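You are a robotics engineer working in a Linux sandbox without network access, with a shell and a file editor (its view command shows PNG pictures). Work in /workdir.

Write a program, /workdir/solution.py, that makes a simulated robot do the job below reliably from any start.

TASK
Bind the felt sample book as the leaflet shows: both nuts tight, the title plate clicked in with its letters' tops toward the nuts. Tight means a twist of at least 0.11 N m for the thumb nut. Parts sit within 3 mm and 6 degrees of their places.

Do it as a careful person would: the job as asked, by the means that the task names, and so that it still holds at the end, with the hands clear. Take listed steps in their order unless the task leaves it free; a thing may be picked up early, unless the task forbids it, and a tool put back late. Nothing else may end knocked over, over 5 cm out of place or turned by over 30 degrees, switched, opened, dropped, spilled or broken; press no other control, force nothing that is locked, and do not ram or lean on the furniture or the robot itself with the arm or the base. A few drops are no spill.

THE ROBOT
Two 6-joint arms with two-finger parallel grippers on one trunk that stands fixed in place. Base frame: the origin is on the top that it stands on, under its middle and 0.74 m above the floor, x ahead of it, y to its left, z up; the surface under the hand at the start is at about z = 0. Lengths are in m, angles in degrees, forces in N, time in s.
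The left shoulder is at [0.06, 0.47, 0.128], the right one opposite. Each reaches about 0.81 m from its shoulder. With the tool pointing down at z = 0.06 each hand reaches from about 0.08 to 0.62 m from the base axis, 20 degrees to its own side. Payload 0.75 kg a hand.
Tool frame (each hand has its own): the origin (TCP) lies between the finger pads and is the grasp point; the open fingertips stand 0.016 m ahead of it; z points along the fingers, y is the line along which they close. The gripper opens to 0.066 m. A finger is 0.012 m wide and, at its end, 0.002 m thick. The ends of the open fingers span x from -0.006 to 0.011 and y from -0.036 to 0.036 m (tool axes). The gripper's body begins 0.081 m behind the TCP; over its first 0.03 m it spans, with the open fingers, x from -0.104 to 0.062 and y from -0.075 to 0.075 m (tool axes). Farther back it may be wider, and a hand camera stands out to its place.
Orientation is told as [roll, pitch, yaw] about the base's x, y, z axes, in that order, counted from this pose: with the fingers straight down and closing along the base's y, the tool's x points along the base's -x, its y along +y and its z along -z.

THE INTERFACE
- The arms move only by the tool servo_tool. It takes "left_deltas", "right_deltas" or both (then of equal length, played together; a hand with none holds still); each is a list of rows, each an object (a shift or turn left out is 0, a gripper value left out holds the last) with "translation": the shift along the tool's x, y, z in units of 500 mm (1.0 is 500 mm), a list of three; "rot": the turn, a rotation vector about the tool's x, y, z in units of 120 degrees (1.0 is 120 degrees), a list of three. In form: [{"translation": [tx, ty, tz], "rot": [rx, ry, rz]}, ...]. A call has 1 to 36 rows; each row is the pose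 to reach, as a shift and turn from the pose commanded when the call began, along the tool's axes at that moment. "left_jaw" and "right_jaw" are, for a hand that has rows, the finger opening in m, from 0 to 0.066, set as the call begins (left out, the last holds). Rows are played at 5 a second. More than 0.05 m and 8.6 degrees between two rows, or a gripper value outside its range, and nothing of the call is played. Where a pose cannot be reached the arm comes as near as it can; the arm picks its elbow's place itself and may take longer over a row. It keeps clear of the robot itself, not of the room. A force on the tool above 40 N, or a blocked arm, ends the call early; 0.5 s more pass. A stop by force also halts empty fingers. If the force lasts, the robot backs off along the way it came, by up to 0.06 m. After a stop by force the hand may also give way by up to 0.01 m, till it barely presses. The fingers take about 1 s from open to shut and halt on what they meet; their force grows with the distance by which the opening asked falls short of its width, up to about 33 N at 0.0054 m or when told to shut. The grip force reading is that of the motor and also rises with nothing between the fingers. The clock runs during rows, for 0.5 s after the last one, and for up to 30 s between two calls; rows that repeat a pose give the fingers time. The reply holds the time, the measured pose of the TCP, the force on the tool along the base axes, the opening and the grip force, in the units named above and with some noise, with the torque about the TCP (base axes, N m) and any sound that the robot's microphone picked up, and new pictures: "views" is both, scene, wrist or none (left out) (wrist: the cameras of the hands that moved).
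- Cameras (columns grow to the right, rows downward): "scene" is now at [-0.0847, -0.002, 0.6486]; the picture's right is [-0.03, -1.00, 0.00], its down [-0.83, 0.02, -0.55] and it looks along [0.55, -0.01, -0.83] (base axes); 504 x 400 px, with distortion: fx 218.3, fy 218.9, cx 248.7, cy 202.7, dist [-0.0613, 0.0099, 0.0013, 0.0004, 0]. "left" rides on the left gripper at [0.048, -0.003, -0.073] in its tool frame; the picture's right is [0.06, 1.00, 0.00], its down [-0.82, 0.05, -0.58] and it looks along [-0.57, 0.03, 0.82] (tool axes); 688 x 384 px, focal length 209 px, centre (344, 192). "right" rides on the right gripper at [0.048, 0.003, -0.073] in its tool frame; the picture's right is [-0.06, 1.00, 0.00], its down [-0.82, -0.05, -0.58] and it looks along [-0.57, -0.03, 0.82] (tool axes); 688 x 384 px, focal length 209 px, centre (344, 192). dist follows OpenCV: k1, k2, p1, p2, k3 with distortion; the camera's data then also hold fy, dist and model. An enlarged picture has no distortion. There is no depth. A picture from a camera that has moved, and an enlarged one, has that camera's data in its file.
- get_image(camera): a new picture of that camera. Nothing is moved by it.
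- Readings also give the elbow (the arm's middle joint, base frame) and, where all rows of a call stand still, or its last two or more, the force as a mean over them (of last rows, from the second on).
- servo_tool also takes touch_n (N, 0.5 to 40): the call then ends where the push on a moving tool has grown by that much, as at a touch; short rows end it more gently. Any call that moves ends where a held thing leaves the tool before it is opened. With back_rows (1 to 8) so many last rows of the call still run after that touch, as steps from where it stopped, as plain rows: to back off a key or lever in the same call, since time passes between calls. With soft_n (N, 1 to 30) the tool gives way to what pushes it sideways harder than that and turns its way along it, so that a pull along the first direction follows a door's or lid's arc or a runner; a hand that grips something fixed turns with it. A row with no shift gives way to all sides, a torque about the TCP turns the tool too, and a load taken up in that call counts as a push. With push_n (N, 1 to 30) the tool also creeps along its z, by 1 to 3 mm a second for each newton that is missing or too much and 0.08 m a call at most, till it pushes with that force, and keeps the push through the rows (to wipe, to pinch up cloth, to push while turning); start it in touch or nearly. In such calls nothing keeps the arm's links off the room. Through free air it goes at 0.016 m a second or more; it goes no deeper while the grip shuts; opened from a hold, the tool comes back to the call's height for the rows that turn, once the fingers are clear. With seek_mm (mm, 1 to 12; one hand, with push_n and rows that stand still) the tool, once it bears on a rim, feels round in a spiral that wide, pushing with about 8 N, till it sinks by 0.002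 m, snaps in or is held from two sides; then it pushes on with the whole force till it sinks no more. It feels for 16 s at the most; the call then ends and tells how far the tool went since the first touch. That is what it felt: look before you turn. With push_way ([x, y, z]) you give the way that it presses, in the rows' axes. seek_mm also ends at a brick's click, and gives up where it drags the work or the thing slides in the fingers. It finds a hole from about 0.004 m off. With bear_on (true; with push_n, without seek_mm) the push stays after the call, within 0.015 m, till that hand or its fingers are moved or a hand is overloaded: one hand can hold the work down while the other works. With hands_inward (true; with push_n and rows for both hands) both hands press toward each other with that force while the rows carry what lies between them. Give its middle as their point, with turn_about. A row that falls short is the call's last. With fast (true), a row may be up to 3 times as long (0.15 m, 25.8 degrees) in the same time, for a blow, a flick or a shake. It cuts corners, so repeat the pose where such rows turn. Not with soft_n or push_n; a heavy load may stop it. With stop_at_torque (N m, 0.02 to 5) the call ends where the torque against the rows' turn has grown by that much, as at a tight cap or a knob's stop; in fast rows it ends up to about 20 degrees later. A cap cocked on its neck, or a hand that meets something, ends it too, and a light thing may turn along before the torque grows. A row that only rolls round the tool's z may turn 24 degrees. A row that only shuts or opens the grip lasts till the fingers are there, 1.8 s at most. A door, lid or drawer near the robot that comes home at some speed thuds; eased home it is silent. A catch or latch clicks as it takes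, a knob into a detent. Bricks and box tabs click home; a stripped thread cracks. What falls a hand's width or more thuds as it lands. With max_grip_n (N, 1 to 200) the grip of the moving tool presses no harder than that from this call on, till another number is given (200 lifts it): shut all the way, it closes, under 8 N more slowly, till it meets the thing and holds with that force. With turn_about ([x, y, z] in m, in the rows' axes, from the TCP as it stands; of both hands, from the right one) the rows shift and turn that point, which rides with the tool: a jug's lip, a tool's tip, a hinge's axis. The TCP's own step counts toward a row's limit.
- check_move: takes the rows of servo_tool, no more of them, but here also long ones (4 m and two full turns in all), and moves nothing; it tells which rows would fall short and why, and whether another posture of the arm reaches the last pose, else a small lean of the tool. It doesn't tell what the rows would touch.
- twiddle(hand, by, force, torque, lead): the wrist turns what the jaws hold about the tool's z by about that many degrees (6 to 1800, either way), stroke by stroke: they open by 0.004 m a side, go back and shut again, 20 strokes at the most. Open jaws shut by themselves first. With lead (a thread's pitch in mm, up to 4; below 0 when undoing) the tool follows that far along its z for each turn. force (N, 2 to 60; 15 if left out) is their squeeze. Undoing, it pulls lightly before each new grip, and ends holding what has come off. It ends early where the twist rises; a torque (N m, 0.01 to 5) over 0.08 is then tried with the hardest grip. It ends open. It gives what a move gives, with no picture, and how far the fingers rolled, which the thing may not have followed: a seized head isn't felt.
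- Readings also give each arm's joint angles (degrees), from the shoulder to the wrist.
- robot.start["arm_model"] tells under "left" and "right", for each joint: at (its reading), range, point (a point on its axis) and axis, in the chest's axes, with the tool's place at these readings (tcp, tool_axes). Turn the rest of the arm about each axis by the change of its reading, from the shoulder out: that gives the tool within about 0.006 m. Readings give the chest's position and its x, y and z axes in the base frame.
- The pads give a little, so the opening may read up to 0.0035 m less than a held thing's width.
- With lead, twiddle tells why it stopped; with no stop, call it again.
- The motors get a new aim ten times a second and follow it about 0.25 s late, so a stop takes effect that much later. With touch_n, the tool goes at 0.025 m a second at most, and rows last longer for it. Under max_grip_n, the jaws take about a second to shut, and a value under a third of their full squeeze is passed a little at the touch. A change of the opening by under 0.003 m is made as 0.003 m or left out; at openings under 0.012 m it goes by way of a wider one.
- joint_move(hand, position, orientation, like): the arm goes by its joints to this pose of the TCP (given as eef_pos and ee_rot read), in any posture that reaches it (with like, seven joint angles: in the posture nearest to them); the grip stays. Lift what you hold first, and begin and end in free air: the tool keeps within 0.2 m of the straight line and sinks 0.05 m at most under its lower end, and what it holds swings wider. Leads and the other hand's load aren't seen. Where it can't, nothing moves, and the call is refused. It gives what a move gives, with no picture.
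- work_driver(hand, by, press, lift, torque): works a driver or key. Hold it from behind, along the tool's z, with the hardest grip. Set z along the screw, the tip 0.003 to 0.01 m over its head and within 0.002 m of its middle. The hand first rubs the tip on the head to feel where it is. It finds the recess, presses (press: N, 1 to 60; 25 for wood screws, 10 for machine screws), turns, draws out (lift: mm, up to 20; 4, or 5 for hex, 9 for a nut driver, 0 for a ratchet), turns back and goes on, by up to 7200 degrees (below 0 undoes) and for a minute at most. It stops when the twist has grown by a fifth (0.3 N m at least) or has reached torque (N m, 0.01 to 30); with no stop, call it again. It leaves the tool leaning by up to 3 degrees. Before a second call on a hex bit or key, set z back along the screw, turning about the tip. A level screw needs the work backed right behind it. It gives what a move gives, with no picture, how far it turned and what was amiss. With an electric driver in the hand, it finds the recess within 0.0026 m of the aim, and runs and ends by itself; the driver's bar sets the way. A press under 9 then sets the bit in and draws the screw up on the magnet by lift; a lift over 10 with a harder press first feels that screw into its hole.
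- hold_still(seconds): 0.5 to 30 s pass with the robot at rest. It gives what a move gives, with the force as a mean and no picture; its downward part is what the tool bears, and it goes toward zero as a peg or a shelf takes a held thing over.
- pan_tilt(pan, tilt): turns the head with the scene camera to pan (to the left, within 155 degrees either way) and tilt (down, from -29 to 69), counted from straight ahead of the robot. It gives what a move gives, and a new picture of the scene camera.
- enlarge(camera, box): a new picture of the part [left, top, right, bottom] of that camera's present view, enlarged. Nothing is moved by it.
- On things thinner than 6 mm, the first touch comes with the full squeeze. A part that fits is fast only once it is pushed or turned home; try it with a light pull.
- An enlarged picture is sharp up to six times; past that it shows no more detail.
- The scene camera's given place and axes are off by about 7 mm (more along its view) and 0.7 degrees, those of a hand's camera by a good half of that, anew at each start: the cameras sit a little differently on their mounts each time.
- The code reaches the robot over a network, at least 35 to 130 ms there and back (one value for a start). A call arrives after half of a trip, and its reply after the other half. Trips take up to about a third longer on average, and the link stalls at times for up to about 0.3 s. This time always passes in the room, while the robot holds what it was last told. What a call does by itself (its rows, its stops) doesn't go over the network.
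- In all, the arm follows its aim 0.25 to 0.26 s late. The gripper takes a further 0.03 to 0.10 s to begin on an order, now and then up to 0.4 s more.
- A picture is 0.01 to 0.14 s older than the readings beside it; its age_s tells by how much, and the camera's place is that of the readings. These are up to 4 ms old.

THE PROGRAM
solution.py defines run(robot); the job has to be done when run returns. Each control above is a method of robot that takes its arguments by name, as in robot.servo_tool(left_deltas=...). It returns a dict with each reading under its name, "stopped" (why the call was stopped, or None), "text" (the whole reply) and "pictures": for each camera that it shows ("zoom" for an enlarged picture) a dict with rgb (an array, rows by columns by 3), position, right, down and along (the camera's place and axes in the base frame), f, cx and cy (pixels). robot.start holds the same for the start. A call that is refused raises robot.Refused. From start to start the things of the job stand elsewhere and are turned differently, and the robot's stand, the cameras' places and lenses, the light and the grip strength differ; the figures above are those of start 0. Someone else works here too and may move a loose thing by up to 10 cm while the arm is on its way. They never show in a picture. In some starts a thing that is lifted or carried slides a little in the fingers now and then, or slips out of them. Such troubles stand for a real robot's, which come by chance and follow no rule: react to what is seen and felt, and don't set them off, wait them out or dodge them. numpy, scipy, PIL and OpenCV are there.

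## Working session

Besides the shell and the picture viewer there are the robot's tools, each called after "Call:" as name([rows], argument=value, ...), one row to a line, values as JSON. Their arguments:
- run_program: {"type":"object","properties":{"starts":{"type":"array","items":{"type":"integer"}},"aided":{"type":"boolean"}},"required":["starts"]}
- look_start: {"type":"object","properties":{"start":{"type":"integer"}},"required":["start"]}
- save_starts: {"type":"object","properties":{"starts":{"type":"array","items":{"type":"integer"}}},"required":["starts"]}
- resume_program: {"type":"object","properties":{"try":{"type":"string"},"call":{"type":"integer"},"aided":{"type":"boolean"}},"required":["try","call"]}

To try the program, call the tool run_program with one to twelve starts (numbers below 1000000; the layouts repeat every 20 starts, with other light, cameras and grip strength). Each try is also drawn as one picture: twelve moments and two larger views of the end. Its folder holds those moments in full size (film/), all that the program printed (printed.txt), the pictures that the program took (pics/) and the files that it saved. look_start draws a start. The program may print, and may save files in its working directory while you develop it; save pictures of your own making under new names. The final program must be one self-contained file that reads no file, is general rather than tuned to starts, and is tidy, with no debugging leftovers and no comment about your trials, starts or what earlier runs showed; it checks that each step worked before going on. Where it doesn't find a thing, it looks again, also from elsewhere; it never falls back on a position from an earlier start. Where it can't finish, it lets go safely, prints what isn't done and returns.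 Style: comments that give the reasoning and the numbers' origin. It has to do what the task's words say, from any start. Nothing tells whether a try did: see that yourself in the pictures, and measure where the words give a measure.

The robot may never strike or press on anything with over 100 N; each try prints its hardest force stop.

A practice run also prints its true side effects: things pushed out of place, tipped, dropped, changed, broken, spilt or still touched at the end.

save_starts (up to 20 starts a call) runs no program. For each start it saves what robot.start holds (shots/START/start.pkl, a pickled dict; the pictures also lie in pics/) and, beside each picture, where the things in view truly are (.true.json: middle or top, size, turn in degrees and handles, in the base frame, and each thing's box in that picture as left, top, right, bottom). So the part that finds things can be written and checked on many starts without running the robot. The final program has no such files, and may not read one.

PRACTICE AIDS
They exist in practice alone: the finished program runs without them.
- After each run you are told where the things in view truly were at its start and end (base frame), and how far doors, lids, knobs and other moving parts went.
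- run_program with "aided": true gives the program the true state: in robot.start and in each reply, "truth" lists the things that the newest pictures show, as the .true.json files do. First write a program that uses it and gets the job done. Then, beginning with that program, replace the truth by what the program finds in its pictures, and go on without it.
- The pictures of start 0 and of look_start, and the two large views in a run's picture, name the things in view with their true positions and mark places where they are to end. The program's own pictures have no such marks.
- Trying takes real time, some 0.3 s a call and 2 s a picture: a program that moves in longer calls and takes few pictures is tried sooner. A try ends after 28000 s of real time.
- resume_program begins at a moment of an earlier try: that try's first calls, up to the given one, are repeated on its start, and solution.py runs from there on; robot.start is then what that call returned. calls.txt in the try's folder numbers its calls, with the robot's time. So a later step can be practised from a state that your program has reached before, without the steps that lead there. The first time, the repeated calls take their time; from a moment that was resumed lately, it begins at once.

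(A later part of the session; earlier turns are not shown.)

```bash
cd /workdir; cat src/b_kit.py; cat src/c_arm.py
```

```text
# ---------------------------------------------------------------- the kit
# Sizes (mm) and colours were measured in close pictures of the kit. The board's axes:
# x away from the robot, y to the left, origin on the table under its middle. A part with
# holes has its origin on its underside, midway between the holes.

TABLE, BOARD, RIM, WOOD = (130, 130, 126), (78, 78, 76), (42, 38, 36), (108, 82, 54)
CARD, STRIP, BRASS, BLACK = (132, 131, 124), (96, 76, 52), (105, 76, 16), (20, 20, 20)
FELTS = {"green": (34, 82, 34), "blue": (28, 50, 112), "red": (112, 28, 26),
         "yellow": (140, 108, 18), "pink": (130, 72, 86)}  # in the leaflet's order
LEAF_PLACES = [(-72, 175), (108, -175), (108, 175), (-72, -175), (18, 175)]
COVER_PLACE = (18, -175)
SPACER_PLACES = [(-90, 335), (0, 335), (90, 335), (-90, -335), (0, -335)]
HOLES = [(0, 40, 3.3), (0, -40, 3.3)]
BOARD_TOP, RAIL_TOP, POST_TOP = 12 * MM, 20 * MM, 42 * MM  # the posts from the back's underside
RESTING = spread_of([0.3, 0.3, 0.15], [0.1, 0.1, 0.15])  # how far a thing at rest may be off
IN_NEST = spread_of([0.7, 0.7, 0.1], [0.1, 0.1, 0.6])  # the back cover has 1 mm of play


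class Part(Thing):
    """A thing to be handled. T is None while it is lost, and `last` is where it was last known.

    It is gripped across `width` at `middle`, with the fingers' lowest corner `bite` below
    its underside, and it adds `rise` to the stack.
    """

    play = spread_of([0.35, 0.35, 0.4], [0.2, 0.6, 0.35])  # 6 mm holes on 5 mm posts
    near_seat = 3 * MM
    yaw_step, look_alike = 4, (0, np.pi)
    # How it may lie, as (head start in edges met, tilt, spread): flat is the likeliest.
    postures = [(10, np.zeros(3), spread_of([3, 3, 0.2], [0.2, 0.2, 3]))] + [
        (0, np.array([x, y, 0]) * DEG, spread_of(5, [6, 10, 4]))
        for x, y in [*product((0, -14, 14), (0, -25, 25)), (0, -50), (0, 50), (0, -75), (0, 75)]]

    def __init__(self, name, solids, T, middle, width, rise, bite=1.7):
        super().__init__(name, solids, T, RESTING)
        self.middle, self.width, self.rise, self.bite = np.array(middle) * MM, width * MM, rise * MM, bite * MM
        self.last, self.home = T[:3, 3], T @ pose(at=self.middle)  # home: on its rails
        self.seat = None  # its place in the back cover's axes
        self.misses = 0  # how often in a row the fingers failed to get it

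    def lose(self):
        if self.T is not None:
            self.T, self.last, self.rides = None, self.T[:3, 3], None


class Nut(Part):
    play = spread_of([0.15, 0.15, 1], 0.5)
    near_seat = 8 * MM  # beside the post it would lie farther off; on it, it must never be lifted
    yaw_step, look_alike = 360, (0,)
    postures = [(5, np.array([tilt, 0, 0]), spread_of([3, 3, 0.2], 0.2)) for tilt in (0, np.pi)] + [
        (0, np.array([np.cos(way), np.sin(way), 0]) * tilt * DEG, spread_of([3, 3, 1], 12))
        for tilt in (90, 55, 135) for way in np.arange(10) * np.pi / 5]

    def __init__(self, near):
        super().__init__("thumb nut", nut_solids(), near, (0, 0, 8.1), 18, 13)
        self.lose()  # the nuts have no fixed place


def board_solids():
    solids = [box((-600, 600), (-900, 900), (-10, 0), TABLE, edges=False),
              box((-140, 140), (-415, 415), (0, 12), RIM),
              box((-136, 136), (-415, 415), (11, 12.5), BOARD),
              box((141, 400), (-260, 260), (0, 0.5), 0.6 * np.array(TABLE), edges=False)]  # in the leaflet's shade
    for s in (-1, 1):
        for x, y in SPACER_PLACES:
            solids.append(box((x - 14, x + 14), (y + s * 46, y + s * 54), (12, 20), WOOD))
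        for x, y in LEAF_PLACES + [COVER_PLACE]:
            solids.append(box((x - 34.5, x - 8.5), (y + s * 41, y + s * 49), (12, 20), WOOD))
        solids.append(box((86, 114), (s * 12, s * 20), (12, 20), WOOD))
        solids.append(drum(35, s * 40, [(2, 12), (2, 19)], 0.8 * np.array(WOOD), sides=12))
        for t in (-1, 1):  # the corners of the nest
            solids.append(box((t * 28.3 - 60, t * 36 - 60), (s * 55.7, s * 77), (12, 15), WOOD))
            solids.append(box((t * 14.7 - 60, t * 36 - 60), (s * 69.3, s * 77), (12, 15), WOOD))
    return solids


def leaflet_solids():
    return [Solid([(x, y, z) for x, z in ((162, 0), (172, 0), (358, 266), (348, 266)) for y in (-230, 230)],
                  TABLE, edges=False)]


def leaf_solids(number, felt):
    return [box((-44, 8), (-57, 65), (0, 2), CARD, holes=HOLES),
            box((-40.8, -11.1), (-52.8, 61), (1.5, 4.6), felt),
            box((8 - 10.4 * number, -2.4 - 10.4 * number), (-68, -57), (0, 2), felt, edges=False)]


def cover_solids():
    frame = [box((-27 + s * 10.4, -27 + s * 12.1), (-28.3, 36.3), (2, 5), BRASS) for s in (-1, 1)]
    frame += [box((-39.1, -14.9), (4 + s * 30.5, 4 + s * 32.3), (2, 5), BRASS) for s in (-1, 1)]
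    return [box((-44, 8), (-57, 65), (0, 3), (20, 54, 52), holes=HOLES)] + frame


def back_solids():
    posts = [drum(0, y, [(2.5, 4), (2.5, 40.9), (1.6, 42)], BRASS) for _, y, _ in HOLES]
    return [box((-46, 10), (-69, 69), (0, 4.8), (34, 36, 42))] + posts


def nut_solids():
    """Collar, cone, knurled head and top, and the bore's two dark mouths. The head mirrors the dark ground."""
    return [drum(0, 0, [(6.2, 0), (6.2, 2)], BRASS),
            drum(0, 0, [(6.2, 1.8), (8.9, 3.8)], BRASS, sides=24),
            drum(0, 0, [(8.9, 3.8), (8.9, 11.9)], 0.75 * np.array(BRASS), sides=24),
            drum(0, 0, [(8.9, 11.9), (7.7, 13)], BRASS, sides=24),
            *[drum(0, 0, [(r, z - 0.03), (r, z + 0.03)], (40, 28, 8)) for r, z in ((3.5, 0), (2.7, 13))]]


def finger_solids(opening):
    """The fingers, from the middle of their ends: true to shape for 20 mm, masked beyond."""
    solids = []
    for s in (-1, 1):
        def level(z, xs, ys):
            return [(x, s * (opening / MM / 2 + y), z) for x in xs for y in ys]
        solids += [Solid(level(0, (-1.25, 8.85), (0, 1.55)) + level(-20, (-8.8, 12.6), (2.1, 10.6)), BLACK),
                   Solid(level(-15, (-7.7, 12.3), (1, 9)) + level(-80, (-37, 25), (5, 42)), None),
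                   Solid(level(-58, (-19, 28), (16, 110)) + level(-85, (-19, 28), (16, 110)), None)]
    return solids


@lru_cache
def hand_solids(narrow, wide):
    """The room that the hand takes while its fingers go between two openings, with 1.5 mm to spare."""
    solids = [box((-104, 62), (-75, 75), (-127, -97), None), box((-45, 45), (-45, 45), (-230, -127), None),
              box((28, 67), (-25, 25), (-110, -76), None)]  # body, wrist and camera
    for s in (-1, 1):
        def level(z, xs, thickness):
            return [(x, s * y, z) for x in xs for y in (narrow / MM / 2, wide / MM / 2 + thickness)]
        solids += [Solid(level(0, (-2.7, 10.3), 3) + level(-20, (-10.3, 14.1), 12), None),
                   Solid(level(-20, (-10.3, 14.1), 12) + level(-85, (-38, 28), 43), None)]
    return solids


class Kit:
    """Everything on the board, where it is believed to be."""

    def __init__(self, T):
        def at(x, y, z=RAIL_TOP / MM):
            return T @ pose(at=np.array([x, y, z]) * MM)
        self.board = Thing("board", board_solids(), T)
        self.leaflet = Thing("leaflet", leaflet_solids(), T)
        self.back = Part("back cover", back_solids(), at(-42, 0, 12), (-18, 0, 0), 56, 5, bite=-1)
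        self.pages = []  # bottom to top, as the leaflet shows them
        for number, (colour, felt) in enumerate(FELTS.items()):
            self.pages += [
                Part(f"{colour} leaf", leaf_solids(number, felt), at(*LEAF_PLACES[number]), (-18, 0, 0), 52, 2),
                Part(f"spacer {number + 1}", [box((-8, 8), (-57, 57), (0, 2.9), STRIP, holes=HOLES)],
                     at(*SPACER_PLACES[number]), (0, 0, 0), 16, 3)]
        self.cover = Part("front cover", cover_solids(), at(*COVER_PLACE), (-18, 0, 0), 52, 3, bite=0.4)
        self.pages.append(self.cover)
        for page, height in zip(self.pages, np.cumsum([part.rise for part in [self.back, *self.pages]])):
            page.seat = pose(at=height * UP)
        self.plate = Part("title plate", [box((-10.3, 10.3), (-30.5, 30.5), (0, 5.3), (135, 135, 132))],
                          at(100, 0), (0, 0, 0), 20, 6, bite=-1.8)
        self.plate.seat = self.cover.seat @ pose(at=np.array([-27, 4, 3]) * MM)
        self.nuts = [Nut(at(60, 0)), Nut(at(60, 0))]

    def things(self):
        return [t for t in (self.board, self.leaflet, self.back, *self.pages, self.plate, *self.nuts) if t.T is not None]

    def seated(self, part):
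        """Whether the part lies in its seat, in any way round that has the same shape."""
        if part.seat is None:
            return False
        there = apply(self.back.T @ part.seat, part.shape())
        return np.linalg.norm(part.corners()[:, None] - there, axis=2).min(1).max() < part.near_seat

    def hangs(self, page):
        """Whether a page is jammed aslant with both holes on the posts."""
        holes = np.array(HOLES) * [MM, MM, 0]
        there = apply(inverse(self.back.T) @ page.T, holes)
        return page.T[2, 2] < np.cos(8 * DEG) and np.abs(np.abs(there) - np.abs(holes))[:, :2].max() < 2.5 * MM

    def bind(self, part):
        """From now on the part is taken to lie in its seat and to move with the back cover."""
        part.T, part.rides = self.back.T @ part.seat, self.back
        self.disturb()

    def disturb(self):
        """After a touch the book may stand anywhere in its play, and its upper parts in theirs."""
        self.back.spread = IN_NEST
        bound = [t for t in self.things() if t.rides is self.back]
        buried = [t for t in bound if t in self.pages][:-2]
        for part in bound:
            part.T, part.spread = self.back.T @ part.seat, None if part in buried else part.play

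    def within(self, points):
        """The space where parts are sought: the board and the table around it, up to the leaflet."""
        local = apply(inverse(self.board.T), points)
        return (local[..., 0] > -0.26) & (local[..., 0] < 0.172) & (np.abs(local[..., 1]) < 0.5)


# ---------------------------------------------------------------- an arm

JOINTS = [0, 1, 3, 4, 5, 6]  # the third of the seven readings is no joint
TIPS = pose(at=(0, 0, 16 * MM))  # "tool" below is the middle of the finger ends, 16 mm past the TCP
FINGERS_DOWN = np.diag([-1.0, 1.0, -1.0])
ROLL = np.eye(6)[5]  # the last joint, here counted anticlockwise as seen from behind either hand
SUBSETS = [np.flatnonzero([k >> j & 1 for j in range(6)]) for k in range(1, 64)]

# What lies between an arm's readings and the truth, as standard deviations: the arm's
# stand, its joints' zeros, their flex per metre of lever, the camera's seat on its mount,
# and a rest that changes with the posture.
STAND, ZEROS, FLEX, MOUNT, REST = slice(0, 6), slice(6, 12), slice(12, 18), slice(18, 24), slice(24, 30)
REST_SPREAD = spread_of(0.6, 0.1)
ERROR_SPREAD = block_diag(spread_of([14, 12, 1.5], [0.2, 0.2, 1]),
                          np.diag((np.array([1.5, 1, 1, 3, 2.5, 3, 0.1, 2, 2, 2, 2, 0.1]) * DEG) ** 2),
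                          spread_of([0.6, 0.6, 0.3], 0.5), REST_SPREAD)

# Measured in free air: a joint hangs below its command by SAG per metre of lever, and friction
# holds it STICKING + GRINDING * lever short of there. It lands within about SCATTER.
SAG = np.array([0, 2.05, 1.6, 0, 0, 0]) * DEG
STICKING = np.array([0.2, 0.15, 0.2, 0.16, 0.2, 0.17]) * DEG
GRINDING = np.array([0, 1.4, 1.0, 0, 0, 0]) * DEG
SAG_LOAD = 8  # N on the hand bend the joints as far as SAG
SCATTER = 0.17 * DEG

# The elbow reads 11 degrees when the arm is straight. Plans keep 25 mm of reach in hand for
# the way there and for aligning, and 10 degrees of roll.
STRETCHED, BENT, ROLLED = 16 * DEG, 45 * DEG, 160 * DEG


class Arm:
    """One arm. Poses are true ones: its pictures teach it how far off its readings are."""

    def __init__(self, robot, side):
        self.robot, self.side, self.sign = robot, side, 1 if side == "left" else -1
        start, model = robot.start, robot.start["arm_model"][side]
        chest = pose(np.transpose(start["chest axes"]), start["chest position"])
        self.mirror = np.where(ROLL, -np.sign(np.dot(model["axis"][-1], model["tool_axes"][2])), 1)
        self.home = np.array(model["at"])[JOINTS] * DEG * self.mirror
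        self.limits = np.sort(np.array(model["range"])[JOINTS] * DEG * self.mirror[:, None]) + [4 * DEG, -4 * DEG]
        self.limits[[2, 4], 0] = STRETCHED  # neither the elbow nor the wrist may flip
        self.points = apply(chest, np.array(model["point"])[JOINTS])
        self.axes = unit(np.array(model["axis"])[JOINTS] @ chest[:3, :3].T) * self.mirror[:, None]
        self.end = chest @ pose(np.transpose(model["tool_axes"]), model["tcp"])
        self.end[:3, :3] = turn(turn_vector(self.end[:3, :3]))
        self.errors, self.spread = np.zeros(len(ERROR_SPREAD)), ERROR_SPREAD.copy()
        self.trim = np.zeros((2, 6))  # learnt extra lead for each joint, going down and going up
        self.held = self.grip = self.taken_from = None
        self.heard = ""
        self.read(start)
        self.looked_from = self.aim = self.easy = self.q
        self.sent = self.chain(self.q)[0]
        self.field = View(start["pictures"][side], camera_pose(start["pictures"][side]))
        self.mount = inverse(self.sent) @ self.field.T
        self.eye = inverse(TIPS) @ self.mount

    def chain(self, q):
        """The TCP as the robot reads it at these joint angles, and its Jacobian."""
        moved, axes, points = np.eye(4), np.empty((6, 3)), np.empty((6, 3))
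        for j, rot in enumerate(turn(self.axes * (q - self.home)[:, None])):
            axes[j], points[j] = moved[:3, :3] @ self.axes[j], apply(moved, self.points[j])
            moved = moved @ pose(rot, self.points[j] - rot @ self.points[j])
        T = moved @ self.end
        return T, np.vstack([np.cross(axes, T[:3, 3] - points).T, axes.T])

    def read(self, reply):
        self.reply, self.opening = reply, reply[f"{self.side}_opening"]
        self.heard += reply.get("heard") or ""
        self.q = np.array(reply[f"{self.side}_joint angles"])[JOINTS] * DEG * self.mirror
        rot = Rotation.from_euler("xyz", reply[f"{self.side}_ee_rot"], degrees=True).as_matrix()
        self.refine(pose(rot @ FINGERS_DOWN, reply[f"{self.side}_eef_pos"]), 1)

    def refine(self, tcp, trust):
        """The joints read to 0.1 degree only; the TCP's reading refines them about fivefold."""
        T, jacobian = self.chain(self.q)
        weight = 1 / leeway_of(1, 1)
        self.q = self.q + np.linalg.lstsq(np.vstack([jacobian * weight[:, None], np.eye(6) * trust / DEG]),
                                          np.r_[gap(tcp, T) * weight, np.zeros(6)], rcond=None)[0]

    def picture(self, around=None):
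        """A picture from the hand, enlarged up to threefold around the points if any are given."""
        if around is None:
            picture = self.robot.get_image(camera=self.side)["pictures"][self.side]
        else:
            self.field.T, size = self.camera(), self.field.size
            pixels = self.field.project(around)
            half = size / 2 * np.clip(np.max((np.ptp(pixels, axis=0) + 30) / size), 1 / 3, 1)
            middle = np.clip((pixels.min(0) + pixels.max(0)) / 2, half, size - half)
            box = np.r_[middle - half, middle + half].round().astype(int).tolist()
            picture = self.robot.enlarge(camera=self.side, box=box)["pictures"]["zoom"]
        self.refine(camera_pose(picture) @ inverse(self.mount), 0.1)  # a joint may have slipped meanwhile
        return picture

    def tool(self, q=None, errors=None):
        q, errors = self.q if q is None else q, self.errors if errors is None else errors
        bent = q + errors[ZEROS] + errors[FLEX] * self.chain(q)[1][2]
        return nudged(nudged(np.eye(4), errors[STAND]) @ self.chain(bent)[0] @ TIPS, errors[REST])

    def camera(self, errors=None):
        errors = self.errors if errors is None else errors
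        return self.tool(errors=errors) @ nudged(np.eye(4), errors[MOUNT]) @ self.eye

    def camera_doubt(self):
        """How the camera's pose depends on the errors, and its spread before a new picture."""
        keep = np.ones(len(self.errors))
        keep[REST] = np.exp(-np.linalg.norm((self.q - self.looked_from)[:5]) / (40 * DEG) - 0.01)
        self.errors, self.spread, self.looked_from = self.errors * keep, self.spread * np.outer(keep, keep), self.q
        self.spread[REST, REST] += REST_SPREAD * (1 - keep[-1] ** 2)
        now = self.camera()
        slopes = np.column_stack([gap(self.camera(self.errors + 1e-6 * e), now) / 1e-6 for e in np.eye(len(keep))])
        return slopes, slopes @ self.spread @ slopes.T + spread_of(0.05, 0.02)

    def learn(self, slopes, before, seen_from, after):
        """A Kalman update from where a picture turned out to be taken."""
        gain = self.spread @ slopes.T @ np.linalg.inv(before)
        self.errors = self.errors + gain @ gap(seen_from, self.camera())
        self.spread = self.spread - gain @ (before - after) @ gain.T

    def slopes(self, q, point):
        """The Jacobian of a point that moves with the tool."""
        T, jacobian = self.chain(q + self.errors[ZEROS])
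        jacobian[:3] += np.cross(jacobian[3:].T, point - T[:3, 3]).T
        return jacobian

    def solve(self, goal, q):
        """Joint angles near q that bring the tool to goal. At a joint's limit, the attitude gives way."""
        left = self.tool(q)[:3, :3].T @ goal[:3, :3]
        q = q - ROLL * np.arctan2(left[1, 0] - left[0, 1], left[0, 0] + left[1, 1])
        weight = 1 / leeway_of(1, 3)
        for _ in range(25):
            T, room = self.tool(q), np.where(ROLL, [[-np.inf], [np.inf]], self.limits.T - q)
            step = lsq_linear(self.slopes(q, T[:3, 3]) * weight[:, None], gap(goal, T) * weight, room, "bvls").x
            q = q + step / max(1, np.abs(step).max() / 0.3)
            if np.abs(step).max() < 1e-4:
                break
        return np.r_[q[:5], np.clip((q[5] + np.pi) % (2 * np.pi) - np.pi, *self.limits[5])]

    def reaches(self, goal):
        q = self.solve(goal, self.easy)
        inside = q[2] > BENT and q[4] > 2 * STRETCHED and abs(q[5]) < ROLLED
        return inside and np.abs(gap(goal, self.tool(q))).max() < 1e-3

    def command(self, q, way):
        """What to ask of the joints so that they get to q, moving each the given way (-1 to 1)."""
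        lever = -self.chain(q)[1][2]
        lead = STICKING + GRINDING * np.abs(lever) + np.where(way > 0, self.trim[1], self.trim[0])
        return q - SAG * lever + way * lead + (1 - np.abs(way)) * (self.trim[1] - self.trim[0]) / 2

    def rows(self, before, aim):
        """A step of the joints, cut to what rows may do: 50 mm and 8.6 degrees, or 24 of roll alone."""
        step = gap(self.chain(aim)[0], self.chain(before)[0])
        if np.array_equal(aim[:5], before[:5]):
            length = abs(aim[5] - before[5]) / (23 * DEG)
        else:
            length = max(np.linalg.norm(step[:3]) / (45 * MM), np.linalg.norm(step[3:]) / (8.2 * DEG))
        return np.linspace(before, aim, int(length) + 2)[1:]

    def play(self, aims, jaw=None, **options):
        """Send joint commands as rows. Rows count from the last commanded pose, so that is tracked."""
        aims = [row for before, aim in zip([self.aim, *aims], aims) for row in self.rows(before, aim)]
        for first in range(0, len(aims), 36):
            poses = [self.chain(aim)[0] for aim in aims[first:first + 36]]
            steps = [inverse(self.sent) @ T for T in poses]
            options[f"{self.side}_deltas"] = [
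                {"translation": (D[:3, 3] / 0.5).tolist(), "rot": (turn_vector(D[:3, :3]) / (120 * DEG)).tolist()}
                for D in steps]
            if jaw is not None:
                options[f"{self.side}_jaw"] = float(jaw)
            try:
                self.read(self.robot.servo_tool(**options))
            except self.robot.Refused as refusal:
                raise Setback(refusal) from refusal
            self.sent, self.aim = poses[-1], aims[first + len(poses) - 1]
            if self.reply["stopped"]:
                self.sent, self.aim = self.chain(self.q)[0], self.q  # a stop leaves the command where the arm is
                raise Setback(self.reply["stopped"])

    def hold(self, rows=1, jaw=None, **options):
        self.play([self.aim] * rows, jaw, **options)

    def roll(self, by):
        self.play([self.aim + ROLL * by])

    def bend(self, force):
        """What to add to the joints' command so that the hand bears straight down with this force.

        Asking for a deeper pose would push sideways too, through the wrist.
        """
        return -SAG * self.chain(self.q)[1][2] * force / SAG_LOAD

    def press(self, force, rows=3, **options):
        self.play([self.command(self.q, np.sign(self.bend(1))) + self.bend(force)] * rows, **options)

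    def twist(self):
        """The torque that resists a clockwise roll."""
        return -np.dot(self.reply[f"{self.side}_torque"], self.chain(self.q)[0][:3, 2])

    def resync(self):
        """A joint move is the one way to give the commanded pose outright; this one stays in place."""
        self.aim = self.command(self.q, np.zeros(6))
        self.sent = self.chain(self.aim)[0]
        angles = Rotation.from_matrix(self.sent[:3, :3] @ FINGERS_DOWN).as_euler("xyz", degrees=True)
        self.read(self.robot.joint_move(hand=self.side, position=self.sent[:3, 3].tolist(),
                                        orientation=angles.tolist()))

    def follow(self, path, touching=False, bear=0, **options):
        """Lead the joints along a path, then ease off to where friction holds them best."""
        start, goal = self.q, path[-1]
        way = np.clip(np.diff([start, *path], axis=0) / (0.08 * DEG), -1, 1)
        aims = [self.command(q, w) + self.bend(bear) for q, w in zip(path, way)]
        idle = np.all(np.array(path) == start, axis=0)
        aims = [np.where(idle, self.aim, aim) for aim in aims + aims[-1:] + [self.command(goal, 0 * goal)]]
        self.play(aims, **options)
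        if not touching:
            for j in np.flatnonzero(np.abs(way[-1]) == 1):
                up = int(way[-1, j] > 0)
                self.trim[up, j] = np.clip(self.trim[up, j] + 0.3 * (goal - self.q)[j] * way[-1, j],
                                           -STICKING[j], 2 * STICKING[j] + 0.5 * GRINDING[j])

    def move(self, *goals, pace=25 * MM, **options):
        """Straight lines through the goals, at most `pace` and 7 degrees a row.

        The roll is led by its joint, so it goes the way round that keeps within its range.
        """
        path = [self.q]
        for goal in goals:
            first, last = path[-1], self.solve(goal, path[-1])
            if np.linalg.norm(gap(goal, self.tool(last))[:3]) > 3 * MM:
                raise Setback(f"the {self.side} arm cannot reach {goal[:3, 3].round(3)}")
            start, roll = self.tool(first * (1 - ROLL)), last[5] - first[5]
            step = gap(self.tool(last * (1 - ROLL)), start)
            count = int(max(np.linalg.norm(step[:3]) / pace, (np.linalg.norm(step[3:]) + abs(roll)) / (7 * DEG))) + 1
            for share in np.arange(1, count + 1) / count:
                path.append(np.r_[self.solve(nudged(start, step * share), path[-1])[:5], first[5] + share * roll])
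        self.follow(path[1:], **options)

    def nudge(self, goal, frame, leeway, **options):
        """One small step of tool @ frame toward goal, by the joints that leave the least error.

        Every joint that moves adds its scatter, so the long levers stay still where they can.
        """
        now = self.tool() @ frame
        slopes, miss = self.slopes(self.q, now[:3, 3]) / leeway[:, None], gap(goal, now) / leeway
        best = None
        for subset in SUBSETS:
            part = slopes[:, subset]
            step = np.linalg.solve(part.T @ part + np.eye(len(subset)) / (4 * DEG) ** 2, part.T @ miss)
            cost = np.sum((part @ step - miss) ** 2) + np.sum(part ** 2) * SCATTER ** 2
            if best is None or cost < best[0]:
                best = cost, subset, step
        q = self.q.copy()
        q[best[1]] += best[2] / max(1, np.abs(best[2]).max() / (4 * DEG))  # what one row may turn
        self.follow([q], **options)

    def settle(self, goal, frame, leeway, tries=12, **options):
        """Nudge until within the leeway (shifts and turns about the base's axes).

        A tilt gets twice its leeway, as mending it takes the joints that scatter most.
        """
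        for _ in range(tries):
            if np.all(np.abs(gap(goal, self.tool() @ frame)) < leeway * [1, 1, 1, 2, 2, 1]):
                return True
            self.nudge(goal, frame, leeway, **options)
        return False


class Setback(Exception):
    """A step did not work out."""


def leeway_of(shift, turning):
    return np.sqrt(np.diag(spread_of(shift, turning)))
```

```bash
cd /workdir; sed -n 1,380p src/d_job.py
```

```text
# ---------------------------------------------------------------- the job

WIDE_OPEN = 0.066
CRUISE = 0.075  # the posts' tips stand 0.054 m high
PAD = np.array([3.8, 0, 0]) * MM  # the middle of a finger's end lies a little off the wrist's axis
IN_GRIP = spread_of([2.5, 0.7, 1.2], [1.5, 3.5, 1])  # tool axes: flat pads leave sliding and pivoting
END_RADIUS = 6.5 * MM  # from the middle of a finger's end to its corners, with some room
SPINS = [turn(UP * angle * DEG) for angle in sorted(range(-180, 180, 15), key=abs)]
PITCH, LEAD_IN = 0.9 * MM, 4.5 * MM  # as seen; a nut sinks this far onto a post before it bites
STROKE = 135 * DEG  # either way; after three quarters of a turn the pads centre the nut the other way too
TIGHT = 0.17  # N m beyond the wrist's friction: the 0.11 asked, and three times the reading's noise
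SURE = 40  # edges met less edges missed, in a close picture; a part that is there scores 50 to 200
TIPS_BOX = [258, 108, 430, 204]  # the part of a hand camera's picture that holds the finger ends


def find_board(view):
    """Slide and turn the pattern of the coloured parts over the table until the hues agree."""
    pixel = 4 * MM
    table = from_above(np.array([0.35, 0, 0.024]), pixel, 400)
    pixels = view.project(table.on_level(all_pixels(table), 0.024))
    hues = tones(sample(view.smooth(1), pixels))[..., 1:]
    hues = (hues - np.median(hues[view.holds(pixels)], axis=0)) * view.holds(pixels)[..., None]
    model = from_above(np.array([0, 0, 0.024]), pixel, 220)
    pattern = np.nan_to_num(tones(render(model, Kit(np.eye(4)).things(), all_pixels(model))[0]))[..., 1:]
    pattern = (pattern - pattern.mean((0, 1))).astype(np.float32)
    found = []
    for yaw in np.arange(-90, 90, 1.5):
        turned = cv2.warpAffine(pattern, cv2.getRotationMatrix2D(tuple(model.centre), yaw, 1), tuple(model.size))
        _, score, _, corner = cv2.minMaxLoc(cv2.matchTemplate(hues.astype(np.float32), turned, cv2.TM_CCORR))
        found.append((score / np.sum(pattern ** 2), yaw, corner))
    score, yaw, corner = max(found)
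    return level_pose(table.on_level(corner + model.centre, 0.024) * [1, 1, 0], yaw * DEG), score


def pointing(across, lean):
    """Tool axes for fingers that close along `across`, leaning so that the camera's side goes down."""
    return np.column_stack([np.cross(across, -UP), across, -UP]) @ turn([0, -lean, 0])


def raised(T, height):
    return pose(T[:3, :3], T[:3, 3] + height * UP)


def gape(part):
    return min(WIDE_OPEN, part.width + 0.014)


class Binder:
    def __init__(self, robot):
        self.robot = robot
        self.arms = [Arm(robot, "left"), Arm(robot, "right")]
        self.kit = self.working = None

    def park(self, arm, **options):
        """Over the bare table beside the trunk, out of the other arm's way and the head's view."""
        rest = pose(pointing(np.array([arm.sign, 0.0, 0]), 0), (0.14, arm.sign * 0.28, 0.15))
        now = arm.tool()
        arm.move(raised(now, max(0, CRUISE - now[2, 3])), rest, pace=35 * MM, **options)
        self.working = None

    def find_fingers(self, arm):
        """The camera sits differently at each start: find the finger ends in its view, against the bare table."""
        behind = Thing("table", [box((-300, 300), (-300, 300), (100, 110), TABLE, edges=False)], np.eye(4))
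        for before, y in ((0.07, 0.26), (0.09, 0.22), (0.11, 0.18)):
            spot = (self.kit.board.corners()[8:16, 0].min() - before, arm.sign * y, 0.08)
            arm.move(pose(pointing(np.array([arm.sign, 0.0, 0]), 0), spot), jaw=0.038)
            view = View(self.robot.enlarge(camera=arm.side, box=TIPS_BOX)["pictures"]["zoom"], arm.eye)
            fingers = Thing("fingers", finger_solids(arm.opening), np.eye(4), spread_of(3, 0.25))
            ends = outline(view, fingers, 12)[0]
            fingers.T = pose(at=dark_shift(view, ends[ends[:, 2] > -0.012], 0.02))
            edges, _ = fit(view, [fingers, behind], [fingers], [(4, 4), (2, 4), (1, 4), (1, 3)])
            print("fingers", edges.met.mean(), (inverse(fingers.T) @ arm.eye)[:3, 3] / MM)
            if edges.met.mean() > 0.75:
                arm.eye = inverse(fingers.T) @ arm.eye
                return
        raise Setback(f"the {arm.side} camera does not show its fingers")

    def surroundings(self, arm):
        return self.kit.things() + [Thing("fingers", finger_solids(arm.opening), arm.tool(), rides=CAMERA)]

    def look(self, arm, around=None):
        """Take a picture with a hand's camera and correct the arm and the things by it.

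        The view's `found` lists the things whose edges are where they are now believed to be.
        """
        picture = arm.picture(around)
        slopes, before = arm.camera_doubt()
        view, things, held = View(picture, arm.camera()), self.surroundings(arm), arm.held
        if held:
            held.T, held.spread = arm.tool() @ arm.grip, turned_spread(IN_GRIP, arm.tool()[:3, :3])
        free = [t for t in things if t.spread is not None and view.holds(view.project(t.corners())).any()]
        marks = [self.kit.board] + [t for t in free if t is not held]
        # The landmarks lie about 0.15 m from the camera.
        blur = view.f * np.sqrt(np.linalg.eigvalsh(before[:3, :3] / 0.15 ** 2 + before[3:, 3:])[-1])
        if coarse_levels(blur):
            fit(view, things, [], coarse_levels(blur), before, marks)
        for thing in free:
            if coarse_levels(view.blur(thing)):
                fit(view, things, [thing], coarse_levels(view.blur(thing)))
        edges, after = fit(view, things, free, [(1, 4), (1, 2)], before, marks)
        arm.learn(slopes, before, view.T, after[:6, :6])
        if held:
            arm.grip = inverse(arm.tool()) @ arm.camera() @ inverse(view.T) @ held.T
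        self.note(arm, view, things, edges, blur)
        view.things, view.found = things, []
        for k, thing in enumerate(free, 1):
            met = edges.met[edges.index == things.index(thing)]
            if met.sum() >= max(12, (0.35 if thing is held else 0.55) * len(met)):  # a held page shades its edges
                view.found.append(thing)
                thing.spread = at_least(after[6 * k:6 * k + 6, 6 * k:6 * k + 6], RESTING)
        return view

    def is_clear(self, tool, part=None, shut=False):
        """Whether a hand at this pose is clear of everything but the part it is after."""
        openings = (0, 0) if shut else (part.width, gape(part)) if part else (0, WIDE_OPEN)
        hand = Thing("hand", hand_solids(*openings), tool)
        others = [thing for thing in self.kit.things() if part is None or part not in (thing, thing.rides)]
        return all(clearance(hand, thing) > 0 for thing in others)

    def can_be(self, arm, tool, part=None):
        return arm.reaches(tool) and self.is_clear(tool, part)

    def hover(self, spot, height, back=0.0, swing=0.0):
        """Bring the nearer hand's camera to face a spot from above, or slantwise from `back` before it."""
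        arm = min(self.arms, key=lambda arm: np.linalg.norm(spot - arm.points[0]))
        across = turn(UP * swing) @ unit(np.cross(UP, spot - arm.points[0]))
        for lean in range(0, 50, 10):
            rot = pointing(across, lean * DEG)
            tool = pose(rot, spot - height * rot[:, 2] - back * np.cross(across, UP))
            if self.can_be(arm, tool):
                self.travel(arm, tool, jaw=WIDE_OPEN)
                return arm
        return None

    def travel(self, arm, goal, **options):
        """Up, across above the posts, and down to the goal, with the other arm parked."""
        if self.working not in (None, arm):
            self.park(self.working)
        self.working = arm
        if "jaw" in options and arm.tool()[2, 3] < CRUISE - 0.015:  # fingers must not move beside a post
            arm.move(raised(arm.tool(), CRUISE - arm.tool()[2, 3]))
        now = arm.tool()
        arm.move(*[raised(T, CRUISE - T[2, 3]) for T in (now, goal) if T[2, 3] < CRUISE], goal, **options)

    def find(self, part):
        """Look for a lost part: where it was last known, then over the whole board, nearest first."""
        spots = apply(self.kit.board.T, [(x * MM, y * MM, RAIL_TOP) for x in (-110, 0, 110) for y in range(-300, 301, 100)])
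        near, tried = np.r_[part.last[:2], RAIL_TOP], []
        for spot in [near, *sorted(spots, key=lambda spot: np.linalg.norm(spot - near))]:
            arm = self.hover(spot, 0.12)
            if arm:
                for place, _, score in likely_places(self.look(arm), self.surroundings(arm), part, spot, self.kit.within):
                    print("  candidate", place / MM, score)
                    if all(np.linalg.norm(place - other) > 0.02 for other in tried):
                        tried.append(place)
                        if self.recognise(part, place):
                            return
        raise Setback(f"the {part.name} is nowhere to be seen")

    def recognise(self, part, place):
        """Look closely at a likely place, and from the side too, until one way of lying is left."""
        ways, around = [], place + 2 * (part.shape() - part.middle)
        for back, swing in ((0, 0), (0.13, 0), (0.13, 50), (0.13, -50)):
            arm = self.hover(place, 0.06, back, swing * DEG)
            if arm is None:
                continue
            view, others = self.look(arm, around), self.surroundings(arm)
            ways = weigh(view, others, part, ways)
            if not ways or ways[0][0] < SURE:
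                places = likely_places(view, others, part, place, self.kit.within)
                if not places:
                    return False
                ways = ways_to_lie(view, others, part, *places[0][:2])
                if part.seat is not None and np.linalg.norm((self.kit.back.T[:3, 3] - place)[:2]) < 0.08:
                    ways.append((10, self.kit.back.T @ part.seat, part.play))
                ways = weigh(view, others, part, ways)
            print("  ways", [(int(w), int(np.arccos(T[2, 2]) / DEG)) for w, T, _ in ways[:8]], ways[0][1][:3, 3] / MM)
            if ways[0][0] >= SURE and all(T[:3, 2] @ ways[0][1][:3, 2] > np.cos(15 * DEG) for _, T, _ in ways):
                break
        if ways and ways[0][0] >= SURE:
            _, part.T, part.spread = ways[0]
        return part.T is not None

    def prepare(self):
        board, score = find_board(View(self.robot.start["pictures"]["scene"],
                                       camera_pose(self.robot.start["pictures"]["scene"])))
        print("board", board[:3, 3], turn_vector(board[:3, :3]) / DEG, score)
        self.kit = Kit(board)
        for arm in self.arms:
            self.park(arm)
            arm.resync()
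        for arm in self.arms:
            self.find_fingers(arm)
            for y, z in ((200, 170), (110, 110)):
                arm.move(board @ pose(pointing(np.array([arm.sign, 0.0, 0]), 0), np.array([-30, arm.sign * y, z]) * MM))
                self.look(arm)
            self.park(arm)
        for nut in self.kit.nuts:  # they are sought now, so that no finger comes down on one
            with suppress(Setback):
                self.find(nut)

    # ------------------------------------------------------------ taking and leaving

    def by_nearness(self, T):
        return sorted(self.arms, key=lambda arm: np.linalg.norm(T[:3, 3] - arm.points[0]))

    def flat_grips(self, part):
        """Arms and tool poses (the part's axes) that close on a flat part's long edges, handiest first.

        The wrist leans toward its own shoulder, which lengthens the reach. A part on rails
        is gripped past its underside, one on a bare surface with the finger ends down on that.
        """
        for bite in (part.bite, min(part.bite, -0.2 * MM)):
            for along in (0, 14, -14):
                for lean in (12, 20, 28, 36, -12) if bite == part.bite else (0, 12, 24, 36, -12):
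                    for arm in self.by_nearness(part.T):
                        for side in (arm.sign, -arm.sign):
                            rot = pointing(np.array([side, 0.0, 0]), lean * DEG)
                            depth = bite - END_RADIUS * abs(np.sin(lean * DEG))
                            yield arm, pose(rot, part.middle + [0, along * MM, -depth] - rot @ PAD)

    def rough_grips(self, part):
        """Grips that only serve to move a flat part that leans or is hemmed in.

        The hand may slope less than the part does. Its lower finger comes down beside the
        lower edge as far as there is room, and follows the ground from there as it closes.
        """
        slope = np.arctan2(part.T[2, 0], part.T[2, 2])
        for share, along, lean in product((0.5, 0.15, 1), (0, 20, -20, 45, -45), (0, 15, 30)):
            skew = turn([0, slope * (1 - share), 0])
            edge = np.array([-np.sign(slope) * part.width / 2, 0, 0])
            at = part.middle + [0, along * MM, 0] + skew[:, 2] * (edge @ skew[:, 2] + END_RADIUS * np.sin(lean * DEG))
            for arm, side in product(self.by_nearness(part.T), (1, -1)):
                rot = skew @ pointing(np.array([side * arm.sign, 0.0, 0]), lean * DEG)
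                if arm.reaches(part.T @ pose(rot, at)):
                    for height in np.arange(0.5, 1.6 + 7 * abs(np.sin(slope)), 1) * MM:
                        yield arm, pose(rot, at - rot @ PAD + height * part.T[2, :3])

    def nut_grips(self, nut, leans):
        """Arms and tool poses (the nut's axes) that close on its head, about square to its axis.

        The finger ends go 3.5 mm past its middle. Where the ground is in the way they stay
        higher, and take it with the pads' lower side.
        """
        middle, axis = apply(nut.T, nut.middle), nut.T[:3, 2]
        upright = abs(axis[2]) > np.cos(10 * DEG)
        for height, lean, arm, spin in product((0, 1.5, 3, 4.5), leans, self.by_nearness(nut.T), SPINS):
            across = spin @ unit(np.cross(UP, middle - arm.points[0] if upright else axis))
            if abs(across @ axis) < np.sin(11 * DEG):
                rot = pointing(across, lean * DEG)
                end = middle + (3.5 * rot[:, 2] + height * (UP - 0.8 * np.sign(lean) * rot[:, 0])) * MM
                yield arm, inverse(nut.T) @ pose(rot, end - rot @ PAD)

    def choose(self, part, grips, goals):
        """The first grip that suits both where the part lies and one of its goals, with that goal."""
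        for arm, grip in grips:
            if self.can_be(arm, part.T @ grip, part):
                for goal in goals(arm, grip):
                    if self.can_be(arm, goal @ grip, part):
                        return arm, grip, goal
        return None

    def pick(self, arm, part, grip, rough=False):
        self.travel(arm, raised(part.T @ grip, 0.015 + np.ptp(part.corners()[:, 2])), jaw=gape(part))
        part.spread = at_least(part.spread, spread_of([1, 1, 0.15], [0.1, 0.1, 1]))
        if part not in self.look(arm).found:
            raise Setback("it is not where it was")
        self.close_on(arm, part, grip, rough)

    def close_on(self, arm, part, grip, rough=False):
        tool = part.T @ grip
        arm.move(raised(tool, 0.008), pace=8 * MM)
        arm.settle(tool, np.eye(4), leeway_of([1.2, 1.2, 0.7], [1.5, 1, 1]), touching=rough)
        if rough or part in self.kit.pages and not self.is_clear(raised(tool, -2 * MM), part):
            # A thin edge is only caught with the finger ends on the ground. Fingers that slope
            # have to sink by up to 7 mm as they close, and the arm gives about 1 mm a newton.
            arm.nudge(raised(tool, -2 * MM), np.eye(4), leeway_of([1.2, 1.2, 0.7], 1.5), touching=True)
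            arm.press(1 + 8 * abs(tool[2, 1]), rows=2)
        arm.hold(1, jaw=0)
        print("  shut", arm.opening, inverse(part.T) @ arm.tool()[:, 3] / MM)
        narrowest = 0.5 * MM if rough else part.width - 4 * MM  # the pads give by up to 3.5 mm
        if not narrowest < arm.opening < part.width + 1.5 * MM:
            part.misses += 1
            raise Setback("the fingers missed it")
        arm.held, arm.grip, arm.taken_from = part, inverse(arm.tool()) @ part.T, arm.tool()
        arm.grip[1, 3] -= apply(arm.grip, part.middle)[1]  # the fingers centre it
        part.rides, part.misses = CAMERA, 0

    def take(self, part, goal):
        """Pick up a flat part in a grip that suits a goal (back cover's axes), or move it to a better place."""
        plan = part.misses < 2 and self.choose(part, self.flat_grips(part), lambda arm, grip: [self.kit.back.T @ goal])
        if not plan:
            moved = part.misses % 2 == 0 and self.lay_out(part) or self.rake(part)
            raise Setback("it lay badly and has been moved" if moved else "no grip reaches it")
        arm, grip, _ = plan
        self.pick(arm, part, grip)
        return arm

    def lay_out(self, part):
        """Take a part as it comes and let it down on free rails, as level as the hand's lean allows."""
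        slope = np.arctan2(part.T[2, 0], part.T[2, 2])
        free = [other.home for other in self.kit.pages if other is part or other.rides is self.kit.back]
        free.sort(key=lambda home: np.linalg.norm(gap(home, part.T)[:3]))
        goals = []
        for left, height, home, heading in product((0, 0.4, 0.7), (2, 9, 16), free, (0, np.pi)):
            rot = turn(UP * heading) @ turn([0, -left * slope, 0])
            lowest = ((part.shape() - part.middle) @ rot[2]).min()
            goals.append(home @ pose(rot, (height * MM - lowest) * UP - rot @ part.middle))
        plan = self.choose(part, self.rough_grips(part),
                           lambda arm, grip: [goal for goal in goals if abs((goal @ grip)[2, 1]) < np.sin(40 * DEG)])
        if plan:
            arm, grip, goal = plan
            print("  lay out", slope / DEG, arm.side, (part.T @ grip)[2, :3], (goal @ grip)[2, :3], goal[:3, 3] / MM)
            self.pick(arm, part, grip, rough=True)
            self.put_down(arm, goal @ grip)
        return bool(plan)

    def rake(self, part):
        """Push a part by a long edge to where it lies level, with room for the fingers."""
        middle, ground = apply(part.T, part.middle), part.corners()[:, 2].min()
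        across = unit(np.cross(part.T[:3, 1], UP))
        level = pose(np.column_stack([across, np.cross(UP, across), UP]), [*middle[:2], ground + 1 * MM])
        for distance, side in product((0.02, 0.03, 0.045), (1, -1)):
            moved = Thing(part.name, part.solids, level @ pose(at=[side * distance, 0, 0] - part.middle))
            edge = apply(part.T, part.middle - [side * part.width / 2, 0, 0])
            if (all(clearance(moved, thing) > 0 for thing in self.kit.things() if thing is not part)
                    and self.is_clear(moved.T @ pose(pointing(np.array([1.0, 0, 0]), 0), part.middle), part)
                    and self.shove(part, edge, side * across, side * across * distance, bear=1.5)):
                part.misses = 0
                return True
        return False

    def shove(self, part, point, facing, way, bear=0):
        """Push a point of a part along a way, with shut fingers that have their flat back toward `facing`."""
        for tilt, lean, arm, side in product((0, 14, -14, 28, -28), (0, 15), self.by_nearness(part.T), (1, -1)):
            rot = turn(np.cross(UP, facing) * tilt * DEG) @ pointing(side * facing, lean * DEG)
            tool = pose(rot, point - 0.003 * unit(way) - rot @ PAD + END_RADIUS * np.sin(lean * DEG) * UP)
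            end = pose(at=way + 0.003 * unit(way)) @ tool
            if arm.reaches(tool) and arm.reaches(end) and self.is_clear(raised(tool, 1.5 * MM), part, shut=True):
                self.travel(arm, raised(tool, 0.02), jaw=0)
                self.look(arm)
                arm.move(raised(tool, 0.006), pace=8 * MM)
                arm.settle(tool, np.eye(4), leeway_of([0.8, 0.8, 1], 3), tries=8, touching=True)
                arm.move(end, pace=3 * MM, touching=True, bear=bear)
                print("  shoved", part.name, tilt, lean, point / MM, way / MM, gap(arm.tool(), end)[:3] / MM, arm.reply[f"{arm.side}_force"])
                arm.move(raised(pose(at=-0.002 * unit(way)) @ arm.tool(), 0.02), pace=8 * MM, touching=True)
                return True
        return False

    def book_shows(self, arm, spread):
        """Whether a picture finds the back cover, or what is bound to it, within this spread."""
        back = self.kit.back
        self.kit.disturb()
        back.spread = spread
        return any(back in (thing, thing.rides) for thing in self.look(arm, back.corners()).found)

    def nest_book(self):
        """A mishap can drag the book onto the 3 mm high corners of its nest: lift it back in."""
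        back = self.kit.back
        nest = back.home @ pose(at=-back.middle)
        for _ in range(6):
            arm, back.T = self.hover(back.home[:3, 3], 0.09), nest
            if self.book_shows(arm, IN_NEST):
                return
            shows = [self.book_shows(arm, spread_of([doubt, doubt, 1], [1, 2, 0.7 * doubt])) for doubt in (7, 2)]
            back.T = level_pose([*back.T[:2, 3], BOARD_TOP], np.arctan2(back.T[1, 0], back.T[0, 0]))
            print("  nest", shows, (back.corners() - apply(nest, back.shape()))[:8:2].ravel() / MM)
            if not shows[-1]:
                back.T = nest
            self.kit.disturb()
            plan = self.choose(back, self.flat_grips(back), lambda arm, grip: [nest])
            if plan is None or np.abs(back.corners() - apply(nest, back.shape())).max() < 2 * MM:
                return
            arm, grip, _ = plan
            self.travel(arm, raised(back.T @ grip, 0.045), jaw=WIDE_OPEN)
            self.close_on(arm, back, grip)
            arm.move(raised(arm.tool(), 0.009), raised(nest, 0.009) @ inverse(arm.grip), pace=4 * MM)
            aligned = leeway_of([0.35, 0.35, 1], [0.6, 1.5, 0.25])
```

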